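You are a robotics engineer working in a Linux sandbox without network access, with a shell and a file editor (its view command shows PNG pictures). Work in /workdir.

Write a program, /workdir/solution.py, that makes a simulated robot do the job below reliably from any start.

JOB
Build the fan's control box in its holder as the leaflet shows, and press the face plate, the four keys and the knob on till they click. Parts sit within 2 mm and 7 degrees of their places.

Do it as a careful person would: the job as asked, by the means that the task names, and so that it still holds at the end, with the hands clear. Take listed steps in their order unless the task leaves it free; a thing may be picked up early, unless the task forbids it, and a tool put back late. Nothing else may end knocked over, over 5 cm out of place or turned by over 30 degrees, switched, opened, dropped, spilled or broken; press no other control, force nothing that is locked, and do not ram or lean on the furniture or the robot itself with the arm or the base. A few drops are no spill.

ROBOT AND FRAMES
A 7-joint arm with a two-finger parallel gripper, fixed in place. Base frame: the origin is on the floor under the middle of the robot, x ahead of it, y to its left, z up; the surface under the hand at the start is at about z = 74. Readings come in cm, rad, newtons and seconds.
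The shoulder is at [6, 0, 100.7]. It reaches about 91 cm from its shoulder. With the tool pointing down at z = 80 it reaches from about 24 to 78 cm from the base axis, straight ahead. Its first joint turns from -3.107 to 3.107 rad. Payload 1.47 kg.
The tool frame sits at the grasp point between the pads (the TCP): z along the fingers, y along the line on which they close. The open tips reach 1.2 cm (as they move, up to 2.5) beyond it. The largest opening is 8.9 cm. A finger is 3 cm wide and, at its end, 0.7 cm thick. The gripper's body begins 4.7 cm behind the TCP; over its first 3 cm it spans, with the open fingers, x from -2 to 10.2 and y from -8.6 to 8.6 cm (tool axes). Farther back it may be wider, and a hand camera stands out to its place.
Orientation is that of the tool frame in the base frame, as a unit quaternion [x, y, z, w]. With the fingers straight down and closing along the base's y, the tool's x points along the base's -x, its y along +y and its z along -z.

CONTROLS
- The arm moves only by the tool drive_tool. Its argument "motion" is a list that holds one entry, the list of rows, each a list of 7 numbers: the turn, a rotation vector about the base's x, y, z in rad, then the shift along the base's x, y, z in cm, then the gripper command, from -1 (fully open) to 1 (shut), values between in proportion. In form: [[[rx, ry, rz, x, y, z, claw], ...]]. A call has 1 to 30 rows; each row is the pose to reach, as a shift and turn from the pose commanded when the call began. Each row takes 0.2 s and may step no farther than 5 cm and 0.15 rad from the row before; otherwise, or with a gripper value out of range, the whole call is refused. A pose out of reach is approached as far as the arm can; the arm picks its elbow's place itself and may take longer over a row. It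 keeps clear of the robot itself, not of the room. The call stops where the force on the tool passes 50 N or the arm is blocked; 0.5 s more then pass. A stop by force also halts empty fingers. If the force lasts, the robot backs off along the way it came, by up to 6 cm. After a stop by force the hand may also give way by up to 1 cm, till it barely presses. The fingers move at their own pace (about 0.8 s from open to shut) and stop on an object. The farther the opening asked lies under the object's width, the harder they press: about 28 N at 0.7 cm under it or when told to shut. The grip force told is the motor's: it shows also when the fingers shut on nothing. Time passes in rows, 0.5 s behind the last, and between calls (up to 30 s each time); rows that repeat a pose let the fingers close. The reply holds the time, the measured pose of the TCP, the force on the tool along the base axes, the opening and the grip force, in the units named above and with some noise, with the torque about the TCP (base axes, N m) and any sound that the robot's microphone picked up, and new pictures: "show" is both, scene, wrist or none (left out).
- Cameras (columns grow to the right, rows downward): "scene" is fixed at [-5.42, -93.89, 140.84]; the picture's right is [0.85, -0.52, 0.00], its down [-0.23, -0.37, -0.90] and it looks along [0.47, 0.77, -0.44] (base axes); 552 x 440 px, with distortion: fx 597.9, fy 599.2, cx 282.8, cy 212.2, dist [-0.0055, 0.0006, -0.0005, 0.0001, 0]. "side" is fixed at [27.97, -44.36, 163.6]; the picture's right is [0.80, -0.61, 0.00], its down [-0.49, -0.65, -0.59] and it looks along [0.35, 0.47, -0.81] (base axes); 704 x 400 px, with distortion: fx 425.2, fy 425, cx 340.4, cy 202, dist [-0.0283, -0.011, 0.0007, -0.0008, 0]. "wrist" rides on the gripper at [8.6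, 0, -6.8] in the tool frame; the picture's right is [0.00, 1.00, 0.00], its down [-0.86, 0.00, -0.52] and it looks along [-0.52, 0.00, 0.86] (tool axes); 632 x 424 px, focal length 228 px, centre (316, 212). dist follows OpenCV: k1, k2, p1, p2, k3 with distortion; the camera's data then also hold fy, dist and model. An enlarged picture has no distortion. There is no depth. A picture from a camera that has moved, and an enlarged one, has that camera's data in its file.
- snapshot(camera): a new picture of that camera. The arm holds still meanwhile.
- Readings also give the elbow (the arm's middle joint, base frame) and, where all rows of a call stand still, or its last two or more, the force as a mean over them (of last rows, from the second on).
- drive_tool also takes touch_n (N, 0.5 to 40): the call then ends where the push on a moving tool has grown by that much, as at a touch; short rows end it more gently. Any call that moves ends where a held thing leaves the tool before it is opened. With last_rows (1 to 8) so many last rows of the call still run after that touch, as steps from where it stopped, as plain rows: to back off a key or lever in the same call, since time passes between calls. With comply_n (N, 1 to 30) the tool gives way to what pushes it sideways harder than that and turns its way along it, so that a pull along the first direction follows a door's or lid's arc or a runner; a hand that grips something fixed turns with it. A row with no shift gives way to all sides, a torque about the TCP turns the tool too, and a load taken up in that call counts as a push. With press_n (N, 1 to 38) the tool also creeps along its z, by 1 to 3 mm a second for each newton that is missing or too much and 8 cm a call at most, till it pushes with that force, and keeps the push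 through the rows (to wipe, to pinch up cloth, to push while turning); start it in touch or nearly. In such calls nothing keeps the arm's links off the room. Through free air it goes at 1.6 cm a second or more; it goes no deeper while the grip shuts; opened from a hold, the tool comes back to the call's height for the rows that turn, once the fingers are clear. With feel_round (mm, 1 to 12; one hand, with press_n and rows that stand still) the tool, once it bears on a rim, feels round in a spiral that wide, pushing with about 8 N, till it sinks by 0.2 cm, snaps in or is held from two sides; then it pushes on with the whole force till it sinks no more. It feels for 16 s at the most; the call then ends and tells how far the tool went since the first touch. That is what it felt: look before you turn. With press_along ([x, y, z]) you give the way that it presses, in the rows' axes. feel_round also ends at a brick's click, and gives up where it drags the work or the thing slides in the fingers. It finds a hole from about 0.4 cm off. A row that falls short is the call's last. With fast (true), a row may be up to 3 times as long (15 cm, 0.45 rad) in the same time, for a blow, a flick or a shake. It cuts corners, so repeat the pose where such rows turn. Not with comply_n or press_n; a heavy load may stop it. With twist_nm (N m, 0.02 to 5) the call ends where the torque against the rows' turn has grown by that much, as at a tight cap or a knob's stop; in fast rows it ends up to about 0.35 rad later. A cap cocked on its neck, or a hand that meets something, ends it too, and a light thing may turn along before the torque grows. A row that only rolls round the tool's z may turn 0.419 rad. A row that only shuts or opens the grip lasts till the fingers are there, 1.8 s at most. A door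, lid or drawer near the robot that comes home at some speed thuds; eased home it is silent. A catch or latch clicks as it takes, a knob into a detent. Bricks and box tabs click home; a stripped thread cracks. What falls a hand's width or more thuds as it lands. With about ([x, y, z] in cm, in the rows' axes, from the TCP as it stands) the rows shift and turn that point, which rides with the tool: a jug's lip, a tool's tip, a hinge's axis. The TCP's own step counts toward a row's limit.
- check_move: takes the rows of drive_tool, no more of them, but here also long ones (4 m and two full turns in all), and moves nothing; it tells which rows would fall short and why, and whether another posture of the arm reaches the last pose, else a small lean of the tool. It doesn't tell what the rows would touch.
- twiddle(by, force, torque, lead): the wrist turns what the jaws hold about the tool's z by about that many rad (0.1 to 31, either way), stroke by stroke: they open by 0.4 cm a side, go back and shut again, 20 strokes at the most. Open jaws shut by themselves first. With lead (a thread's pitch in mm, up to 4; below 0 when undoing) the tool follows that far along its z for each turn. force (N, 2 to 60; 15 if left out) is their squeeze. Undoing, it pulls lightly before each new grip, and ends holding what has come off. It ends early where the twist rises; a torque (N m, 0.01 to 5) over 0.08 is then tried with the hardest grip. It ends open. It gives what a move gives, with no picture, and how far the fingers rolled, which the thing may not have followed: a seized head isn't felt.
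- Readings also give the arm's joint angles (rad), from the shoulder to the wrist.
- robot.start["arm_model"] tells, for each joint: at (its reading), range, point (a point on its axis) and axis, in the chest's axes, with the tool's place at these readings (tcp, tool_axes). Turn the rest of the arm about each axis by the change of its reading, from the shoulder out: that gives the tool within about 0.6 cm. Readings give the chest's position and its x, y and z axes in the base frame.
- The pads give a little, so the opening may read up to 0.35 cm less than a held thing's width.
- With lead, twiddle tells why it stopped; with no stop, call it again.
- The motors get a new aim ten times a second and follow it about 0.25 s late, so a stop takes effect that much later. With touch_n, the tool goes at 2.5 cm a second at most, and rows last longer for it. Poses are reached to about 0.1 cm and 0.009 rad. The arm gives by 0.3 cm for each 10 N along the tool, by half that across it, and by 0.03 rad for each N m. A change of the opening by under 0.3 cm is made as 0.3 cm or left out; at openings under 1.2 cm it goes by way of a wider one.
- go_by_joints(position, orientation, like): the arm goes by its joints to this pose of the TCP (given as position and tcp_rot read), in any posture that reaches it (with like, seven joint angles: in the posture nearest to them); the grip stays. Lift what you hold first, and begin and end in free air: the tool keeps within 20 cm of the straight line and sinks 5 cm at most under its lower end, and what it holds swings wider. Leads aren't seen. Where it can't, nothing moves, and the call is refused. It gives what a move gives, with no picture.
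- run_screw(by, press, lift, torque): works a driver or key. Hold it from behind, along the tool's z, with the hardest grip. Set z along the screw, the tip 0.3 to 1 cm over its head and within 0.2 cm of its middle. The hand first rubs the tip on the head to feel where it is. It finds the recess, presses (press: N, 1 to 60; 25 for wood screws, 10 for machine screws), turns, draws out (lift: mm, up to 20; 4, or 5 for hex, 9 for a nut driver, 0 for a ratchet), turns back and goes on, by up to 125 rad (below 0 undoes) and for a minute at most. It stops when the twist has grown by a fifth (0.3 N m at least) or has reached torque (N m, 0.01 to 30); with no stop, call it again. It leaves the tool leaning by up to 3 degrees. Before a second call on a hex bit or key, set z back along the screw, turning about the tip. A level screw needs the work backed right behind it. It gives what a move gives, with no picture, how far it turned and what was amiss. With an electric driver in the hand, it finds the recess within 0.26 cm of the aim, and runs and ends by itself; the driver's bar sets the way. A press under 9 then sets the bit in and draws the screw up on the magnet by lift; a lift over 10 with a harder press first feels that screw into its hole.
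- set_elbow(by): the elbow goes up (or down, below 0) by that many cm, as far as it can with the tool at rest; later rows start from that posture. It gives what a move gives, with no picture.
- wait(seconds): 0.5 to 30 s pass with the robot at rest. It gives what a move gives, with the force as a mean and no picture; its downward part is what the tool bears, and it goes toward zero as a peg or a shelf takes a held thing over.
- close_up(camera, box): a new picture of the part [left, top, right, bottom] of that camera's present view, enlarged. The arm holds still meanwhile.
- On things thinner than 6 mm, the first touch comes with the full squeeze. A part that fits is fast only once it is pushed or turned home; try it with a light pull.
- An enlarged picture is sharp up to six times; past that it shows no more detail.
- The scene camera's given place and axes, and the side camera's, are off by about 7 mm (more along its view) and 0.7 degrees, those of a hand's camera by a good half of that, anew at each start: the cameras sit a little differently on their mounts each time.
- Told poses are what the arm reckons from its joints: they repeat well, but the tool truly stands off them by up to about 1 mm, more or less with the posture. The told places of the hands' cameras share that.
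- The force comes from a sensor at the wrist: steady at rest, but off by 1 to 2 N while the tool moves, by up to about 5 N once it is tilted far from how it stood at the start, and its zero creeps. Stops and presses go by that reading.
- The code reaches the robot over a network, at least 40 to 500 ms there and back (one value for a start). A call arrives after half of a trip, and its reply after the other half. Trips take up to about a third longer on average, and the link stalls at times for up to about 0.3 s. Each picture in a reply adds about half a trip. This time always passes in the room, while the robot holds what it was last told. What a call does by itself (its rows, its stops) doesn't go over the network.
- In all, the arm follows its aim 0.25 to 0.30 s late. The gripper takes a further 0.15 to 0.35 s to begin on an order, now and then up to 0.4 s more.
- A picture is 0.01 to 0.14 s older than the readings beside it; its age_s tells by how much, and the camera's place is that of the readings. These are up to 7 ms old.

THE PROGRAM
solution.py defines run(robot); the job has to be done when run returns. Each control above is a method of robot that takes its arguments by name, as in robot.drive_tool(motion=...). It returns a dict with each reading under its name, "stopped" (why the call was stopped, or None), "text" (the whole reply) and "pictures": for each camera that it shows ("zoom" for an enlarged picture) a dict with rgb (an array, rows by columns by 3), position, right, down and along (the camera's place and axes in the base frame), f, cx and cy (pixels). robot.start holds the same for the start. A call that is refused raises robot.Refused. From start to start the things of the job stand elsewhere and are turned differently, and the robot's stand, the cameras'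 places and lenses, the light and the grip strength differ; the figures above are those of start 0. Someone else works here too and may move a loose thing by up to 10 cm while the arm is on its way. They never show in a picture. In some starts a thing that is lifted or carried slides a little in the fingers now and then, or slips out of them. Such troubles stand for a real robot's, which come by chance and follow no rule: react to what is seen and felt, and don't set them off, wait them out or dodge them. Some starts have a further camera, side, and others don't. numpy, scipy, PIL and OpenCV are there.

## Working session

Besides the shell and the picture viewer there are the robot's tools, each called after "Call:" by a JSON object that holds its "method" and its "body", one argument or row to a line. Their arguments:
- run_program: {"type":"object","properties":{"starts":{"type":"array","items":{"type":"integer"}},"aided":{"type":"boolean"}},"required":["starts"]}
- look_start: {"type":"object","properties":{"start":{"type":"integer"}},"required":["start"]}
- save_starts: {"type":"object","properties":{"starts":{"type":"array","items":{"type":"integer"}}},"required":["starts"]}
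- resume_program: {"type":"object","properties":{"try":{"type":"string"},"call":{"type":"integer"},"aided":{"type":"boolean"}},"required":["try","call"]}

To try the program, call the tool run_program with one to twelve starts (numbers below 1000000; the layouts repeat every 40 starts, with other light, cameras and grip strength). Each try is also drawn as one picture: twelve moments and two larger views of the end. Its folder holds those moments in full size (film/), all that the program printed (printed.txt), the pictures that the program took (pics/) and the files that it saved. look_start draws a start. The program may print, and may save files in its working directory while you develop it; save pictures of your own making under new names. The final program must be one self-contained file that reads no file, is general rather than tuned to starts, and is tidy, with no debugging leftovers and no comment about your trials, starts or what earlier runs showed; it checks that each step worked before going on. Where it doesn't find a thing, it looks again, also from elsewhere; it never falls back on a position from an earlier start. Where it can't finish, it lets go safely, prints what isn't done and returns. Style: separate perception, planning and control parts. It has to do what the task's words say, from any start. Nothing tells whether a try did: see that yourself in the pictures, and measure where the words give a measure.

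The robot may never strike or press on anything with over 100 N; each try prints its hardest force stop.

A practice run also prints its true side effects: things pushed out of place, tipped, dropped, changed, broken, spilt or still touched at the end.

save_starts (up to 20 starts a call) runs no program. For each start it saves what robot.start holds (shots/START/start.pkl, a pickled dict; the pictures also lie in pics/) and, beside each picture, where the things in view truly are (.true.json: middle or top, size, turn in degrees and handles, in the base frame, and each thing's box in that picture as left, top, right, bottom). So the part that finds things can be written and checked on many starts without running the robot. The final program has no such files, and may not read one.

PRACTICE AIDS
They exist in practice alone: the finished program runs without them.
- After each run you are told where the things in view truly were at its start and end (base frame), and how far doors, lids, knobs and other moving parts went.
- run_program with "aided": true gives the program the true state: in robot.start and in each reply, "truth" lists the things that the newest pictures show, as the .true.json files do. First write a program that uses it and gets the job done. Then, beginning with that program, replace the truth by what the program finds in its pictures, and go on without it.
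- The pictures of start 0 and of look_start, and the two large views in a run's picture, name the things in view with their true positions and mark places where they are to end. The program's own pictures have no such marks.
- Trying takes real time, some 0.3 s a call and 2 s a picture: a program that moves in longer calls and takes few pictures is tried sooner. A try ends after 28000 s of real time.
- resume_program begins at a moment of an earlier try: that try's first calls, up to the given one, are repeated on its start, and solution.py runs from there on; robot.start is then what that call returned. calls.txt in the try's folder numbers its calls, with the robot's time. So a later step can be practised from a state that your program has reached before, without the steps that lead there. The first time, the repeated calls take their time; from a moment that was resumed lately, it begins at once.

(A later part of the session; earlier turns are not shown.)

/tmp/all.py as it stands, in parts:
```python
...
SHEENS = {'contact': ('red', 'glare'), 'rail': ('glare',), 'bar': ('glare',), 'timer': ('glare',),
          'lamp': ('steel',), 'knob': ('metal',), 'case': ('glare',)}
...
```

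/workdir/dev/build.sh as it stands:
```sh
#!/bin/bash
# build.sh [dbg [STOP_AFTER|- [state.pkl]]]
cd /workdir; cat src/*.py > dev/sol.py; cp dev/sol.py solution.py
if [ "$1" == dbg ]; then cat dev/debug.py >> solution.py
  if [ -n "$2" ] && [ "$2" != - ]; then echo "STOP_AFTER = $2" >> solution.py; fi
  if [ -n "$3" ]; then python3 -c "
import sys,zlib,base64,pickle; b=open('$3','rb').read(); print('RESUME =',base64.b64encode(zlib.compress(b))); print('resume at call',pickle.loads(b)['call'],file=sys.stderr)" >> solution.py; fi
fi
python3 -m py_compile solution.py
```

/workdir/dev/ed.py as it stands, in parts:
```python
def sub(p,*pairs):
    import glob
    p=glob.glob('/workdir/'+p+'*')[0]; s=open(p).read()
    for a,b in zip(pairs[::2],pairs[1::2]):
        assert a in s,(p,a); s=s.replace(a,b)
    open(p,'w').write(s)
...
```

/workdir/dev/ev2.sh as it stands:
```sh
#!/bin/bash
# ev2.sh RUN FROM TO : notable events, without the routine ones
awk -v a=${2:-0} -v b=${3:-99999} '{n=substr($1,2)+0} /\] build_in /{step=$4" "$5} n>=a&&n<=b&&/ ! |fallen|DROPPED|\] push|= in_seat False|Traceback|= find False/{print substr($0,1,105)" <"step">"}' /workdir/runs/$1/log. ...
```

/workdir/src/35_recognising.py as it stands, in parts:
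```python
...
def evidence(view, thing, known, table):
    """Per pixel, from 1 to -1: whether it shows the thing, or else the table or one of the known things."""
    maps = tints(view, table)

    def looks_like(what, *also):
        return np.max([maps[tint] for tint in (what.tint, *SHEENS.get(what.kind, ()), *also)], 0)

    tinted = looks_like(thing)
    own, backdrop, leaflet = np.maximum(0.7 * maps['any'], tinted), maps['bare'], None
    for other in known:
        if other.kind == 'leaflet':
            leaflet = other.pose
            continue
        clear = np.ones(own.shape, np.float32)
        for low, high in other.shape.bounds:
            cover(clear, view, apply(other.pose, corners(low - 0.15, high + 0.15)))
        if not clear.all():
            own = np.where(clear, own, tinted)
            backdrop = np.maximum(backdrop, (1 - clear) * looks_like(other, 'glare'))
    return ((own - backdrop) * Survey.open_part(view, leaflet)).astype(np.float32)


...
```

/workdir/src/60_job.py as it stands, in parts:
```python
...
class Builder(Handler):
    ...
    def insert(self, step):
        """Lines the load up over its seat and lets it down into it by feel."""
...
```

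```bash
cd /workdir; while kill -0 2339 2>/dev/null; do sleep 10; done; cat /tmp/reg.txt | cut -c1-200
```

```text
348 cases 297 same
029_start0 #348 v309 bar old [70.6 -0.2 75. ] up[-0.14 -0.08  0.99] s0.8 | new [69.7  0.4 74.8] up[0.13 0.07 0.99] s0.61 ok=True | true [70.6 -0.2 74.9]
029_start0 #1366 v733 rail old [ 62.4 -21.3  77.4] up[ 0.21  0.24 -0.95] s0.38 | new [ 62.7 -22.1  78.8] up[-0.34 -0.21  0.92] s0.45 ok=True | true [ 61.3 -22.3  75. ]
029_start0 #1918 v961 plate old [53.2 17.9 75.5] up[0.   0.17 0.98] s0.43 | new [54.2 20.  75.5] up[0.   0.17 0.98] s0.55 ok=True | true [55.2 22.2 75.4]
029_start0 #2436 v1162 white key old [63.3 26.1 75.4] up[ 0. -1.  0.] s0.77 | new [63.3 26.3 74.8] up[ 0.  0. -1.] s0.39 ok=False | true [63.3 26.2 75.3]
029_start12 #1819 v754 rail old [ 61.8 -15.4  74.1] up[-0. -1. -0.] s0.74 | new [0. 0. 0.] up[0. 0. 0.] s0.00 ok=False | true [ 61.8 -15.5  74.2]
029_start12 #1996 v786 rail old [ 63.8 -16.4  74.2] up[-0.  1. -0.] s0.83 | new [0. 0. 0.] up[0. 0. 0.] s0.00 ok=False | true [ 63.8 -16.5  74.2]
029_start12 #2487 v982 plate old [51.6 49.6 74.8] up[ 0. -0.  1.] s0.84 | new [49.6 46.6 74.8] up[-0.  0.  1.] s0.47 ok=True | true [51.7 49.5 74.8]
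029_start13 #211 v97 white key old [46.6  9.9 77.3] up[-0.72  0.22 -0.66] s0.2 | new [46.4  9.9 76.6] up[ 0.64 -0.19 -0.74] s0.19 ok=False | true [44.3 12.9 74.7]
029_start13 #434 v111 case old [47.7 13.1 74.8] up[ 0. -0.  1.] s0.83 | new [47.9 13.  75.5] up[0.01 0.32 0.95] s0.29 ok=False | true [49.1 13.1 81.7]
029_start13 #1154 v592 rail old [ 58.4 -17.3  75.7] up[ 0.09 -0.04 -1.  ] s0.85 | new [ 58.4 -17.3  75.7] up[-0.09 -0.03  1.  ] s0.85 ok=True | true [ 58.5 -17.3  75.5]
029_start14 #1033 v516 rail old [ 70.9 -20.   74.2] up[ 0.  1. -0.] s0.84 | new [0. 0. 0.] up[0. 0. 0.] s0.00 ok=False | true [ 71.  -19.9  74.2]
029_start16 #247 v93 case old [46.3 35.3 74.8] up[-0. -0. -1.] s0.6 | new [46.6 34.4 74.8] up[ 0. -0.  1.] s0.45 ok=True | true [45.8 36.7 74.8]
029_start16 #1135 v620 contact old [51.8  1.  75.2] up[0. 0. 1.] s0.96 | new [51.8  1.  75.2] up[-0.  0. -1.] s0.84 ok=True | true [51.8  1.1 75.1]
029_start16 #1255 v719 yellow key old [67.8 -8.9 74.8] up[-0.35 -0.03  0.94] s0.53 | new [67.5 -9.5 74.8] up[ 0.  0. -1.] s0.23 ok=False | true [79.9 -2.2 75.2]
029_start16 #1538 v862 yellow key old [68.2 -5.8 75. ] up[ 0.25 -0.15  0.96] s0.43 | new [67.7 -9.3 74.8] up[-0.25  0.    0.97] s0.51 ok=True | true [79.9 -2.2 75.2]
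029_start16 #1609 v868 rail old [68.1 -6.4 74.2] up[ 0. -1.  0.] s0.84 | new [0. 0. 0.] up[0. 0. 0.] s0.00 ok=False | true [68.1 -6.3 74.2]
030_start15 #640 v406 contact old [58.5  2.6 76.4] up[-0.24  0.1   0.97] s0.43 | new [58.5  0.  75.5] up[-0.  0.  1.] s0.89 ok=True | true [58.4  3.  75.6]
030_start15 #758 v471 contact old [79.1 48.3 74.9] up[1. 0. 0.] s0.46 | new [83.9 51.  75.3] up[ 0.87  0.42 -0.27] s0.40 ok=False | true [54.3 24.9 76.5]
030_start15 #929 v487 contact old [58.6  3.  75.5] up[ 0. -0.  1.] s0.87 | new [58.6  3.  75.5] up[-0. -0. -1.] s0.89 ok=True | true [58.5  3.  75.6]
030_start17 #245 v187 stem old [48.3 17.8 75.9] up[-0.  0.  1.] s0.33 | new [48.1 17.2 75.9] up[-0.  0.  1.] s0.98 ok=True | true [48.2 17.2 76. ]
030_start17 #1410 v709 stem old [48.2 17.5 75.9] up[-0.  0.  1.] s0.42 | new [48.2 17.2 75.9] up[-0. -0.  1.] s0.98 ok=True | true [48.2 17.2 76. ]
030_start18 #4970 v1738 blue key old [ 66.4 -26.   74.8] up[ 0. -0. -1.] s0.82 | new [ 66.4 -26.   74.8] up[ 0. -0. -1.] s0.83 ok=False | true [ 66.5 -25.9  75.2]
030_start19 #1287 v535 rail old [ 56.4 -13.2  75.8] up[ 0. -1.  0.] s0.81 | new [ 56.6 -13.1  78.1] up[ 0.01  0.42 -0.91] s0.33 ok=False | true [ 56.4 -13.2  75.8]
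030_start19 #2028 v715 rail old [ 57.1 -13.5  75.8] up[-0. -1.  0.] s0.77 | new [ 56.5 -13.7  75.8] up[-0. -1.  0.] s0.39 ok=False | true [ 57.1 -13.6  75.8]
030_start7 #3576 v1264 red key old [ 39.6 -10.5  74.7] up[ 0. -0.  1.] s0.28 | new [37.9 -4.6 74.7] up[ 0. -0.  1.] s0.87 ok=True | true [37.9 -4.6 74.7]
030_start7 #3821 v1307 rail old [44.  -8.2 76. ] up[ 0.03 -0.36  0.93] s0.37 | new [44.6 -7.6 74.1] up[-0.  1. -0.] s0.81 ok=True | true [44.6 -7.5 74.2]
030_start9 #885 v396 contact old [ 58.8 -10.   75.5] up[0. 1. 0.] s0.23 | new [55.9 -7.1 75.3] up[-0. -0.  1.] s0.95 ok=True | true [55.8 -7.1 75.2]
030_start9 #1003 v414 contact old [ 58.6 -16.5  75.5] up[ 0. -1.  0.] s0.15 | new [ 58.7 -15.   76.4] up[ 0. -0.  1.] s0.57 ok=True | true [ 58.5 -15.   75.5]
030_start9 #1242 v511 contact old [ 59.4 -17.1  75.8] up[ 1. -0. -0.] s0.25 | new [0. 0. 0.] up[0. 0. 0.] s0.00 ok=False | true [ 58.5 -22.3  75.5]
030_start9 #1387 v542 contact old [52.1 -2.  76.1] up[-0.09  0.25  0.96] s0.48 | new [0. 0. 0.] up[0. 0. 0.] s0.00 ok=False | true [55.8 -7.1 75.2]
030_start9 #1452 v548 contact old [ 58.6 -10.3  75.5] up[0. 1. 0.] s0.28 | new [56.  -7.1 75.2] up[-0. -0.  1.] s0.89 ok=True | true [55.8 -7.1 75.2]
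031_start14 #475 v300 bar old [71.3 10.1 76.4] up[-0.51 -0.04  0.86] s0.27 | new [71.1  9.8 76.9] up[ 0.31  0.93 -0.17] s0.47 ok=True | true [72.5 10.9 74.2]
031_start14 #631 v401 contact old [61.3  7.8 76.5] up[-0.51 -0.86  0.01] s0.4 | new [61.4  7.7 76.1] up[ 0.91  0.13 -0.4 ] s0.41 ok=False | true [61.7  7.9 75.6]
031_start14 #791 v476 contact old [61.3  7.8 76. ] up[ 0.  1. -0.] s0.39 | new [61.4  7.7 76.1] up[-0.77  0.02 -0.63] s0.37 ok=False | true [61.7  7.9 75.6]
031_start16 #461 v364 contact old [50.8  3.  75.1] up[ 0.  0. -1.] s0.83 | new [50.9  3.  75.2] up[0. 0. 1.] s0.97 ok=True | true [50.8  3.1 75.1]
031_start16 #1010 v524 rail old [ 55.2 -12.7  75.8] up[ 0.08  0.96 -0.27] s0.42 | new [ 55.7 -12.7  75.7] up[-0. -1.  0.] s0.75 ok=True | true [ 55.6 -12.7  75.8]
031_start16 #1907 v999 knob old [54.4 35.2 75.8] up[-0.    0.76  0.65] s0.35 | new [54.4 35.3 75.6] up[-0.  1. -0.] s0.56 ok=True | true None
031_start18 #886 v456 bar old [68.1 -6.4 74.2] up[-0. -0.  1.] s0.52 | new [68.1 -7.1 74.2] up[-0.  0.  1.] s0.46 ok=True | true [68.3 -8.7 74.2]
031_start18 #1799 v1062 knob old [50.8 -2.9 74.8] up[-0.  0.  1.] s0.33 | new [50.7 -3.  75.6] up[-0.  1. -0.] s0.71 ok=True | true None
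031_start18 #1860 v1075 knob old [50.8 -3.  75.7] up[0.   0.69 0.72] s0.36 | new [50.7 -3.  75.5] up[-0.  1. -0.] s0.68 ok=True | true None
031_start7 #647 v486 rail old [ 68.  -17.9  74.2] up[-0. -1. -0.] s0.82 | new [ 67.8 -17.9  75.2] up[-0.   -0.61  0.79] s0.44 ok=False | true [ 68.1 -17.9  74.2]
031_start7 #1110 v591 rail old [ 68.1 -18.8  74.2] up[ 0. -1.  0.] s0.79 | new [0. 0. 0.] up[0. 0. 0.] s0.00 ok=False | true [ 68.1 -18.7  74.2]
031_start7 #1385 v675 rail old [ 57.4 -37.3  75.5] up[ 0.   -0.53 -0.85] s0.42 | new [ 57.4 -37.4  75.1] up[-0.  0.  1.] s0.85 ok=True | true [ 57.4 -37.3  75.1]
031_start9 #738 v417 contact old [ 58.3 -14.5  75.4] up[-0. -1. -0.] s0.35 | new [ 58.6 -15.   76.1] up[ 0.06 -0.05  1.  ] s0.65 ok=True | true [ 58.5 -15.   75.6]
031_start9 #1141 v529 contact old [ 58.6 -15.3  76.7] up[ 0.09 -0.95 -0.3 ] s0.39 | new [ 58.7 -14.9  76.2] up[ 0.1  -0.08  0.99] s0.62 ok=True | true [ 58.5 -15.   75.6]
031_start9 #1502 v600 contact old [ 58.5 -14.9  75.4] up[ 0. -1. -0.] s0.34 | new [ 58.6 -15.   76.3] up[0. 0. 1.] s0.61 ok=True | true [ 58.5 -15.   75.6]
031_start9 #1657 v663 rail old [ 58.7 -21.4  76.2] up[ 0. -0. -1.] s0.7 | new [ 58.7 -21.5  76.2] up[0. 0. 1.] s0.48 ok=True | true [ 58.5 -21.4  75.9]
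031_start9 #2116 v822 contact old [58.1  5.  77.2] up[-0.  0.  1.] s0.47 | new [0. 0. 0.] up[0. 0. 0.] s0.00 ok=False | true [58.   4.8 76.6]
031_start9 #2294 v923 contact old [58.2  4.9 76.7] up[ 0.  0. -1.] s0.69 | new [0. 0. 0.] up[0. 0. 0.] s0.00 ok=False | true [58.1  4.8 76.5]
031_start9 #2998 v1352 white key old [70.8 -9.5 75.3] up[-0.46  0.03  0.88] s0.42 | new [70.8 -9.8 75.6] up[ 0.06 -0.88  0.46] s0.51 ok=True | true [70.8 -9.9 75.2]
031_start9 #3067 v1358 white key old [71.  -9.8 75. ] up[-0.36  0.04  0.93] s0.45 | new [70.9 -9.9 75.3] up[0.01 0.93 0.38] s0.76 ok=True | true [70.8 -9.9 75.2]
```

```bash
cd /workdir; dev/build.sh; python3 dev/tcase.py -p 029_start0#2436 030_start19#1287 031_start7#647 029_start12#2487
```

```text
    3.51 [63.52 26.36 75.27] [ 0.09 -0.46 -0.89]
    3.51 [63.33 26.26 74.98] [0.09 0.22 0.97]
    3.48 [63.33 26.26 75.17] [-0.01  0.43  0.9 ]
    3.46 [63.42 26.36 74.98] [ 0.13 -0.08  0.99]
    3.44 [63.33 26.26 75.36] [ 0.03 -0.28 -0.96]
    3.4 [63.23 26.26 75.27] [0.12 0.56 0.82]
029_start0#2436 white key old [63.3 26.1 75.4] [ 0. -1.  0.] 0.77 new (array([63.29, 26.34, 74.78]), array([ 0.,  0., -1.]), 0.39) true [63.3 26.2 75.3] 25s
    0.91 [ 56.5  -13.07  78.19] [ 0.1   0.4  -0.91]
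    0.59 [ 58.22 -13.54  76.94] [-0.17 -0.43  0.89]
    0.48 [ 56.5  -13.07  78.19] [0.22 0.57 0.79]
    0.44 [ 58.22 -12.76  77.72] [ 0.69 -0.23  0.69]
    0.37 [ 58.22 -12.92  77.41] [ 0.59  0.27 -0.76]
    0.36 [ 56.5  -13.23  78.19] [-0.04  0.16  0.99]
030_start19#1287 rail old [ 56.4 -13.2  75.8] [ 0. -1.  0.] 0.81 new (array([ 56.6 , -13.14,  78.12]), array([ 0.01,  0.42, -0.91]), 0.33) true [ 56.4 -13.2  75.8] 23s
    17.01 [ 68.11 -17.86  74.41] [ 0.01 -1.   -0.08]
    16.45 [ 67.96 -17.86  74.56] [ 0.02 -0.96 -0.29]
    15.72 [ 67.96 -17.86  74.87] [-0.08 -0.94 -0.33]
    14.6 [ 67.96 -17.86  74.87] [-0.02  0.85 -0.52]
    14.34 [ 68.11 -17.86  74.87] [ 0.02  0.84 -0.54]
    12.58 [ 67.8  -17.86  75.03] [-0.04  0.72 -0.69]
031_start7#647 rail old [ 68.  -17.9  74.2] [-0. -1. -0.] 0.82 new (array([ 67.76, -17.91,  75.19]), array([-0.  , -0.61,  0.79]), 0.44) true [ 68.1 -17.9  74.2] 22s
    54.65 [48.98 46.27 75.05] [0.05 0.   1.  ]
    53.81 [48.98 45.95 75.69] [ 0.1  -0.03  0.99]
    52.87 [48.98 46.59 76.01] [ 0.01  0.5  -0.87]
    52.7 [48.98 46.91 76.97] [ 0.07 -0.69  0.72]
    52.64 [48.98 46.27 76.33] [ 0.07 -0.39  0.92]
    51.81 [48.98 45.95 75.69] [ 0.02  0.34 -0.94]
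029_start12#2487 plate old [51.6 49.6 74.8] [ 0. -0.  1.] 0.84 new (array([49.57, 46.61, 74.84]), array([-0.,  0.,  1.]), 0.47) true [51.7 49.5 74.8] 24s
```

View /workdir/v/m.png

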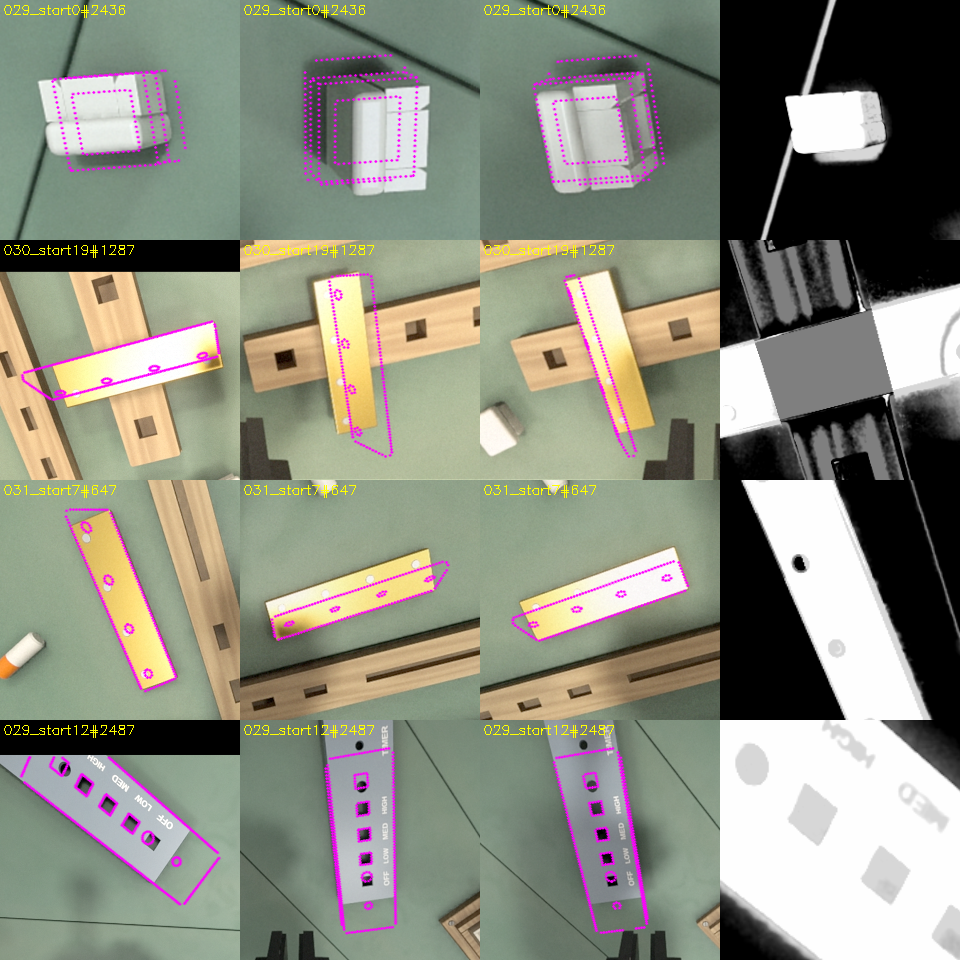

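```bash
cd /workdir; cat > /tmp/e7.py <<'EOF'
import sys; sys.path.insert(0,'dev')
from ed import sub
sub('src/35_recognising.py', '''    def looks_like(what, *also):
        return np.max([maps[tint] for tint in (what.tint, *SHEENS.get(what.kind, ()), *also)], 0)

    tinted = looks_like(thing)
    own, backdrop, leaflet = np.maximum(0.7 * maps['any'], tinted), maps['bare'], None
''', '''    def looks_like(what):
        return np.max([maps[tint] for tint in (what.tint, *SHEENS.get(what.kind, ()))], 0)

    tinted, glare = looks_like(thing), maps['glare'] * (1 - maps[thing.tint])
    own = np.maximum(maps['any'] * (0.7 - 0.6 * maps['black']), tinted)     # what is black may be its shadow
    backdrop, leaflet = maps['bare'], None
''', '''(1 - clear) * looks_like(other, 'glare'))''', '''(1 - clear) * np.maximum(looks_like(other), glare))''')
EOF
python3 /tmp/e7.py; dev/build.sh; python3 dev/tcase.py 029_start0#2436 030_start19#1287 030_start19#2028; cp /tmp/reg.txt /tmp/reg1.txt; (J=2 nohup python3 dev/treg.py 029 030 031 > /tmp/reg.txt 2>&1 & echo $! > /tmp/reg.pid)
```

```text
029_start0#2436 white key old [63.3 26.1 75.4] [ 0. -1.  0.] 0.77 new (array([63.35, 26.14, 75.4 ]), array([ 0., -1.,  0.]), 0.77) true [63.3 26.2 75.3] 14s
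030_start19#1287 rail old [ 56.4 -13.2  75.8] [ 0. -1.  0.] 0.81 new (array([ 56.39, -13.18,  75.78]), array([-0.,  1.,  0.]), 0.81) true [ 56.4 -13.2  75.8] 13s
030_start19#2028 rail old [ 57.1 -13.5  75.8] [-0. -1.  0.] 0.77 new (array([ 57.06, -13.55,  75.77]), array([-0., -1.,  0.]), 0.77) true [ 57.1 -13.6  75.8] 13s
```

```bash
cd /workdir; while kill -0 $(cat /tmp/reg.pid) 2>/dev/null; do sleep 10; done; head -1 /tmp/reg.txt; diff <(cut -d' ' -f1-2 /tmp/reg1.txt) <(cut -d' ' -f1-2 /tmp/reg.txt) | grep '^[<>]' | while read s a b; do f=/tmp/reg.txt; [ $s == '<' ] && f=/tmp/reg1.txt; echo "$s $(grep "^$a $b " $f | cut -c1-190)"; done
```

```text
Still running in the background as job /tmp/bash_jobs.1000/cb72e8c80fc8 (pid 2924).
```

```bash
cat /tmp/bash_jobs.1000/cb72e8c80fc8/stdout
```

```text
348 cases 302 same
< 029_start0 #1918 v961 plate old [53.2 17.9 75.5] up[0.   0.17 0.98] s0.43 | new [54.2 20.  75.5] up[0.   0.17 0.98] s0.55 ok=True | true [55.2 22.2 75.4]
< 029_start0 #2436 v1162 white key old [63.3 26.1 75.4] up[ 0. -1.  0.] s0.77 | new [63.3 26.3 74.8] up[ 0.  0. -1.] s0.39 ok=False | true [63.3 26.2 75.3]
< 029_start16 #1135 v620 contact old [51.8  1.  75.2] up[0. 0. 1.] s0.96 | new [51.8  1.  75.2] up[-0.  0. -1.] s0.84 ok=True | true [51.8  1.1 75.1]
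< 030_start19 #1287 v535 rail old [ 56.4 -13.2  75.8] up[ 0. -1.  0.] s0.81 | new [ 56.6 -13.1  78.1] up[ 0.01  0.42 -0.91] s0.33 ok=False | true [ 56.4 -13.2  75.8]
< 030_start19 #2028 v715 rail old [ 57.1 -13.5  75.8] up[-0. -1.  0.] s0.77 | new [ 56.5 -13.7  75.8] up[-0. -1.  0.] s0.39 ok=False | true [ 57.1 -13.6  75.8]
> 030_start19 #1366 v563 rail old [ 55.4 -13.9  75.7] up[-0. -1.  0.] s0.38 | new [ 55.4 -13.8  76. ] up[-0.07  0.97  0.25] s0.45 ok=True | true [ 55.8 -13.8  75.8]
< 031_start14 #475 v300 bar old [71.3 10.1 76.4] up[-0.51 -0.04  0.86] s0.27 | new [71.1  9.8 76.9] up[ 0.31  0.93 -0.17] s0.47 ok=True | true [72.5 10.9 74.2]
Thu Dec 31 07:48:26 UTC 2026
```

```bash
cd /workdir; cp -r src dev/src_v5; dev/build.sh dbg; tail -2 solution.py
```

```text
        L(traceback.format_exc()); print(traceback.format_exc()[-100:])
    pickle.dump(_FITS, open('fits.pkl', 'wb'))
```

Call:
{"method": "run_program", "body": {
  "starts": [41,42,43,48,51,53],
  "aided": true
}}

```text
start 41: the program ran to its end; ended at 1011 s after 564 calls; force stops 0; side effects: none; picture: runs/033_start41/film.png
truly, at the start (base frame, cm): cream switch case middle [36.6, 26.4, 74.8], turned 91.0 degrees; black key stem middle [74.5, 7.9, 76.0], turned 78.0 degrees; black key stem middle [65.5, -11.5, 76.0], turned -69.0 degrees; black key stem middle [43.8, -18.6, 76.0], turned 21.0 degrees; black key stem middle [63.7, -17.7, 76.0], turned -57.0 degrees; orange pilot lamp middle [64.9, -6.6, 75.7], turned 2.0 degrees; steel latch bar middle [63.9, 4.2, 74.2], turned -95.0 degrees; copper speed contact middle [58.5, -9.0, 75.5], turned -90.0 degrees; copper speed contact middle [58.5, -12.0, 75.5], turned -90.0 degrees; copper speed contact middle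 [58.5, -15.0, 75.5], turned -90.0 degrees; brass contact rail middle [58.5, -22.3, 75.5], turned -90.0 degrees; clockwork timer middle [46.3, 4.3, 76.1], turned 61.0 degrees; grey face plate middle [68.6, 22.9, 74.8], turned -58.0 degrees; red push key middle [42.6, -7.0, 74.7], turned -127.0 degrees; white push key middle [42.4, -23.1, 74.7], turned 103.0 degrees; yellow push key middle [70.3, -15.6, 74.7], turned -45.0 degrees
truly, at the end (base frame, cm): cream switch case middle [56.1, 8.0, 75.8], turned -90.0 degrees; black key stem middle [56.1, 14.6, 77.4], turned 90.0 degrees; black key stem middle [56.1, 12.2, 77.4], turned -1.0 degrees; black key stem middle [56.1, 7.4, 77.4], turned -180.0 degrees; black key stem middle [56.1, 9.9, 77.4], turned 90.0 degrees; orange pilot lamp middle [56.1, 5.5, 77.1], turned 103.0 degrees; steel latch bar middle [56.0, 11.1, 76.8], turned 90.0 degrees; copper speed contact middle [54.3, 7.4, 76.5], turned -90.0 degrees; copper speed contact middle [54.3, 9.8, 76.5], turned -90.0 degrees; copper speed contact middle [54.3, 12.2, 76.5], turned -90.0 degrees; brass contact rail middle [57.9, 11.0, 76.5], turned 90.0 degrees; clockwork timer middle [56.1, 2.3, 77.4], turned 142.0 degrees; grey face plate middle [56.1, 8.0, 77.5], turned -90.0 degrees; red push key middle [56.0, 14.6, 79.4], turned -90.0 degrees; white push key middle [56.1, 12.2, 79.4], turned -90.0 degrees; yellow push key middle [56.1, 9.8, 79.4], turned 89.0 degrees

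start 42: the program ran to its end; ended at 1082 s after 484 calls; force stops 0; side effects: none; picture: runs/033_start42/film.png
truly, at the start (base frame, cm): cream switch case middle [45.7, 29.5, 74.8], turned -172.0 degrees; black key stem middle [66.5, 27.5, 76.0], turned 46.0 degrees; black key stem middle [54.1, -19.2, 76.0], turned 97.0 degrees; black key stem middle [66.3, 11.3, 76.0], turned -113.0 degrees; black key stem middle [46.6, 4.7, 76.0], turned -166.0 degrees; orange pilot lamp middle [64.5, -2.5, 75.7], turned -135.0 degrees; steel latch bar middle [73.2, 8.0, 74.2], turned -98.0 degrees; copper speed contact middle [58.5, -4.0, 75.5], turned -90.0 degrees; copper speed contact middle [58.5, -7.0, 75.5], turned -90.0 degrees; copper speed contact middle [58.5, -10.0, 75.5], turned -90.0 degrees; brass contact rail middle [58.5, -17.3, 75.5], turned -90.0 degrees; clockwork timer middle [41.0, 3.1, 76.1], turned -32.0 degrees; grey face plate middle [60.1, 47.9, 74.8], turned 92.0 degrees; red push key middle [49.0, 0.4, 74.7], turned 76.0 degrees; white push key middle [64.1, -14.3, 74.7], turned 20.0 degrees; yellow push key middle [55.2, -26.7, 74.7], turned -60.0 degrees
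truly, at the end (base frame, cm): cream switch case middle [56.0, 13.0, 75.8], turned -90.0 degrees; black key stem middle [56.1, 14.9, 77.4], turned 90.0 degrees; black key stem middle [56.1, 19.7, 77.4], turned -180.0 degrees; black key stem middle [56.1, 17.3, 77.4], turned 0.0 degrees; black key stem middle [56.1, 12.5, 77.4], turned -90.0 degrees; orange pilot lamp middle [56.1, 10.6, 77.1], turned -50.0 degrees; steel latch bar middle [56.0, 16.1, 76.8], turned -90.0 degrees; copper speed contact middle [54.3, 12.4, 76.5], turned -90.0 degrees; copper speed contact middle [54.2, 14.9, 76.5], turned -90.0 degrees; copper speed contact middle [54.2, 17.2, 76.5], turned -90.0 degrees; brass contact rail middle [57.8, 16.0, 76.5], turned 90.0 degrees; clockwork timer middle [56.1, 7.3, 77.4], turned 57.0 degrees; grey face plate middle [56.2, 13.1, 77.6], turned -90.0 degrees; red push key middle [49.0, 0.4, 74.7], turned 76.0 degrees; white push key middle [64.1, -14.3, 74.7], turned 20.0 degrees; yellow push key middle [55.2, -26.7, 74.7], turned -60.0 degrees
Stopped, as the plate was not found.  Not built in: plate, blue key, yellow key, white key, red key, knob

start 43: the program ran to its end; ended at 945 s after 538 calls; force stops 0; side effects: none; picture: runs/033_start43/film.png
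truly, at the start (base frame, cm): cream switch case middle [37.6, 17.3, 74.8], turned -90.0 degrees; black key stem middle [48.8, 11.5, 76.0], turned -7.0 degrees; black key stem middle [66.2, -5.2, 76.0], turned 152.0 degrees; black key stem middle [41.7, 4.7, 76.0], turned -8.0 degrees; black key stem middle [70.9, 5.9, 76.0], turned -162.0 degrees; orange pilot lamp middle [59.1, -0.3, 75.7], turned -115.0 degrees; steel latch bar middle [67.4, 4.3, 75.1], turned -89.0 degrees; copper speed contact middle [58.5, -4.0, 75.5], turned -90.0 degrees; copper speed contact middle [58.5, -7.0, 75.5], turned -90.0 degrees; copper speed contact middle [58.5, -10.0, 75.5], turned -90.0 degrees; brass contact rail middle [58.5, -17.3, 75.5], turned -90.0 degrees; clockwork timer middle [47.3, 32.0, 76.1], turned -98.0 degrees; grey face plate middle [60.8, 39.6, 74.8], turned -13.0 degrees; red push key middle [62.2, -28.0, 74.7], turned -152.0 degrees; white push key middle [74.6, 14.8, 74.7], turned 98.0 degrees; yellow push key middle [65.5, 19.1, 74.7], turned -124.0 degrees
truly, at the end (base frame, cm): cream switch case middle [56.1, 13.0, 75.8], turned -90.0 degrees; black key stem middle [56.1, 19.6, 77.4], turned 89.0 degrees; black key stem middle [56.1, 17.1, 77.4], turned -90.0 degrees; black key stem middle [56.1, 12.4, 77.4], turned 90.0 degrees; black key stem middle [56.1, 14.8, 77.4], turned -90.0 degrees; orange pilot lamp middle [56.1, 10.4, 77.1], turned -31.0 degrees; steel latch bar middle [56.0, 16.0, 76.8], turned -90.0 degrees; copper speed contact middle [54.3, 12.4, 76.5], turned -90.0 degrees; copper speed contact middle [54.3, 14.8, 76.5], turned -90.0 degrees; copper speed contact middle [54.2, 17.2, 76.5], turned -90.0 degrees; brass contact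 rail middle [57.9, 15.9, 76.5], turned 90.0 degrees; clockwork timer middle [56.1, 7.1, 77.4], turned -53.0 degrees; grey face plate middle [56.1, 13.0, 77.5], turned -90.0 degrees; red push key middle [56.1, 19.6, 79.4], turned -90.0 degrees; white push key middle [56.1, 17.2, 79.4], turned 89.0 degrees; yellow push key middle [56.1, 14.8, 79.4], turned -90.0 degrees

start 48: the program ran to its end; ended at 1116 s after 599 calls; force stops 0; side effects: none; picture: runs/033_start48/film.png
truly, at the start (base frame, cm): cream switch case middle [40.6, 16.9, 74.8], turned -106.0 degrees; black key stem middle [63.4, 2.3, 76.0], turned 0.0 degrees; black key stem middle [40.6, -18.3, 76.0], turned 86.0 degrees; black key stem middle [72.4, 14.9, 76.0], turned 59.0 degrees; black key stem middle [77.2, -19.7, 76.0], turned -55.0 degrees; orange pilot lamp middle [62.6, -24.2, 75.7], turned 30.0 degrees; steel latch bar middle [71.0, 4.4, 74.2], turned -98.0 degrees; copper speed contact middle [58.5, -4.0, 75.5], turned -90.0 degrees; copper speed contact middle [58.5, -7.0, 75.5], turned -90.0 degrees; copper speed contact middle [58.5, -10.0, 75.5], turned -90.0 degrees; brass contact rail middle [58.5, -17.3, 75.5], turned -90.0 degrees; clockwork timer middle [66.1, -8.4, 76.1], turned -51.0 degrees; grey face plate middle [63.0, 44.8, 74.8], turned 112.0 degrees; red push key middle [64.4, -16.2, 74.7], turned -75.0 degrees; white push key middle [51.6, -28.4, 74.7], turned 103.0 degrees; yellow push key middle [48.8, 2.0, 74.7], turned 122.0 degrees
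truly, at the end (base frame, cm): cream switch case middle [56.1, 13.1, 75.8], turned -90.0 degrees; black key stem middle [56.1, 17.3, 77.4], turned 90.0 degrees; black key stem middle [56.1, 14.8, 77.4], turned -180.0 degrees; black key stem middle [56.1, 12.4, 77.4], turned 180.0 degrees; black key stem middle [56.1, 19.6, 77.4], turned 90.0 degrees; orange pilot lamp middle [56.1, 10.6, 77.1], turned 138.0 degrees; steel latch bar middle [56.1, 16.1, 76.8], turned 89.0 degrees; copper speed contact middle [54.3, 12.5, 76.5], turned -90.0 degrees; brass contact rail middle [57.9, 16.1, 76.5], turned 90.0 degrees; clockwork timer middle [56.1, 7.3, 77.4], turned 50.0 degrees; grey face plate middle [56.1, 13.1, 77.5], turned -90.0 degrees; red push key middle [56.1, 19.7, 79.4], turned 91.0 degrees; white push key middle [56.1, 17.3, 79.4], turned -90.0 degrees; yellow push key middle [56.1, 14.9, 79.5], turned 90.0 degrees; blue push key middle [56.1, 12.5, 79.4], turned 90.0 degrees; fluted timer knob middle [56.1, 7.3, 79.2], turned 179.0 degrees

start 51: the program ran to its end; ended at 1095 s after 614 calls; force stops 0; side effects: none; picture: runs/033_start51/film.png
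truly, at the start (base frame, cm): cream switch case middle [57.4, 19.5, 74.8], turned 65.0 degrees; black key stem middle [79.3, -2.1, 76.0], turned -8.0 degrees; black key stem middle [41.4, -28.7, 76.0], turned -70.0 degrees; black key stem middle [67.9, -20.9, 76.0], turned -160.0 degrees; black key stem middle [66.9, -26.9, 76.0], turned -25.0 degrees; orange pilot lamp middle [53.0, -17.0, 75.7], turned 119.0 degrees; steel latch bar middle [68.6, -4.5, 74.2], turned -86.0 degrees; copper speed contact middle [63.5, -19.0, 75.5], turned -90.0 degrees; copper speed contact middle [63.5, -22.0, 75.5], turned -90.0 degrees; copper speed contact middle [63.5, -25.0, 75.5], turned -90.0 degrees; brass contact rail middle [63.5, -32.3, 75.5], turned -90.0 degrees; clockwork timer middle [53.0, 2.1, 76.1], turned -158.0 degrees; grey face plate middle [74.8, 28.2, 74.8], turned -100.0 degrees; red push key middle [74.1, -20.7, 74.7], turned 7.0 degrees; white push key middle [71.0, 11.4, 74.7], turned -53.0 degrees; yellow push key middle [49.7, -32.0, 74.7], turned -62.0 degrees
truly, at the end (base frame, cm): cream switch case middle [61.1, -2.1, 75.8], turned -90.0 degrees; black key stem middle [61.1, 4.5, 77.4], turned 90.0 degrees; black key stem middle [61.1, -2.7, 77.4], turned 90.0 degrees; black key stem middle [61.1, 2.1, 77.4], turned -91.0 degrees; black key stem middle [61.1, -0.3, 77.4], turned 90.0 degrees; orange pilot lamp middle [61.1, -4.6, 77.1], turned -134.0 degrees; steel latch bar middle [61.1, 0.9, 76.8], turned 89.0 degrees; copper speed contact middle [59.3, -2.7, 76.5], turned -90.0 degrees; copper speed contact middle [59.3, -0.3, 76.5], turned -90.0 degrees; copper speed contact middle [59.3, 2.2, 76.5], turned -90.0 degrees; brass contact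 rail middle [62.9, 0.9, 76.5], turned 90.0 degrees; clockwork timer middle [61.1, -7.9, 77.4], turned -78.0 degrees; grey face plate middle [61.1, -2.1, 77.5], turned -90.0 degrees; red push key middle [61.1, 4.5, 79.4], turned 89.0 degrees; white push key middle [61.1, 2.1, 79.4], turned 89.0 degrees; yellow push key middle [61.1, -0.3, 79.4], turned 90.0 degrees

start 53: the program ran to its end; ended at 1073 s after 596 calls; force stops 0; side effects: none; picture: runs/033_start53/film.png
truly, at the start (base frame, cm): cream switch case middle [54.4, 37.2, 74.8], turned -90.0 degrees; black key stem middle [69.2, 20.7, 76.0], turned 94.0 degrees; black key stem middle [56.3, -11.2, 76.0], turned -156.0 degrees; black key stem middle [48.5, 1.1, 76.0], turned 12.0 degrees; black key stem middle [75.6, -15.8, 76.0], turned -91.0 degrees; orange pilot lamp middle [71.2, -24.3, 75.7], turned -178.0 degrees; steel latch bar middle [71.0, 11.9, 74.2], turned -63.0 degrees; copper speed contact middle [58.5, -4.0, 75.5], turned -90.0 degrees; copper speed contact middle [58.5, -7.0, 75.5], turned -90.0 degrees; copper speed contact middle [58.5, -10.0, 75.5], turned -90.0 degrees; brass contact rail middle [58.5, -17.3, 75.5], turned -90.0 degrees; clockwork timer middle [42.5, 21.5, 76.1], turned -147.0 degrees; grey face plate middle [70.9, 35.9, 74.8], turned 107.0 degrees; red push key middle [64.0, 14.5, 74.7], turned -150.0 degrees; white push key middle [44.3, 12.9, 74.7], turned -136.0 degrees; yellow push key middle [55.4, -26.1, 74.7], turned -59.0 degrees
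truly, at the end (base frame, cm): cream switch case middle [56.1, 13.1, 75.8], turned -90.0 degrees; black key stem middle [56.0, 17.3, 77.4], turned 180.0 degrees; black key stem middle [56.0, 14.9, 77.4], turned -90.0 degrees; black key stem middle [56.0, 12.4, 77.4], turned 90.0 degrees; black key stem middle [56.0, 19.7, 77.4], turned 0.0 degrees; orange pilot lamp middle [56.1, 10.6, 77.1], turned -75.0 degrees; steel latch bar middle [56.0, 16.1, 76.8], turned 90.0 degrees; copper speed contact middle [54.3, 12.5, 76.5], turned -90.0 degrees; copper speed contact middle [54.2, 14.8, 76.5], turned -90.0 degrees; brass contact rail middle [57.9, 16.1, 76.5], turned 90.0 degrees; clockwork timer middle [56.1, 7.3, 77.4], turned -88.0 degrees; grey face plate middle [56.1, 13.1, 77.5], turned -90.0 degrees; red push key middle [56.1, 19.7, 79.4], turned -89.0 degrees; white push key middle [56.1, 17.3, 79.4], turned -90.0 degrees; yellow push key middle [56.1, 14.9, 79.4], turned 90.0 degrees; blue push key middle [56.1, 12.5, 79.4], turned 90.0 degrees
```

```bash
cd /workdir; ls runs | tail -12; dev/ev2.sh 033_start42 0 9999 | tail -70
```

```text
031_start14
031_start16
031_start18
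031_start7
031_start9
032_start9
033_start41
033_start42
033_start43
033_start48
033_start51
033_start53
[399] = in_seat False <plate x0.0>
[406] = find False <plate x0.0>
[412] fallen None [408, 410, 412] <plate x0.0>
[418] fallen None [414, 416, 418] <plate x0.0>
[432] #431 plate c[56.1 13.4 78.6] up[-0. -0. -1.] s0.41 true[ 0.1 -0.3 -1. ] tilt 0 <plate x0.0>
[436] = find False <plate x0.0>
[455] = find False <plate x0.0>
[461] fallen None [457, 459, 461] <plate x0.0>
[467] fallen None [463, 465, 467] <plate x0.0>
[481] #586 plate c[56.1 13.4 78.6] up[ 0. 0. -1.] s0.41 true[ 0.1 -0.3 -1. ] tilt 0 <plate x0.0>
[483] = find False <plate x0.0>
[483] ! build_in Stuck the plate was not found <plate x0.0>
```

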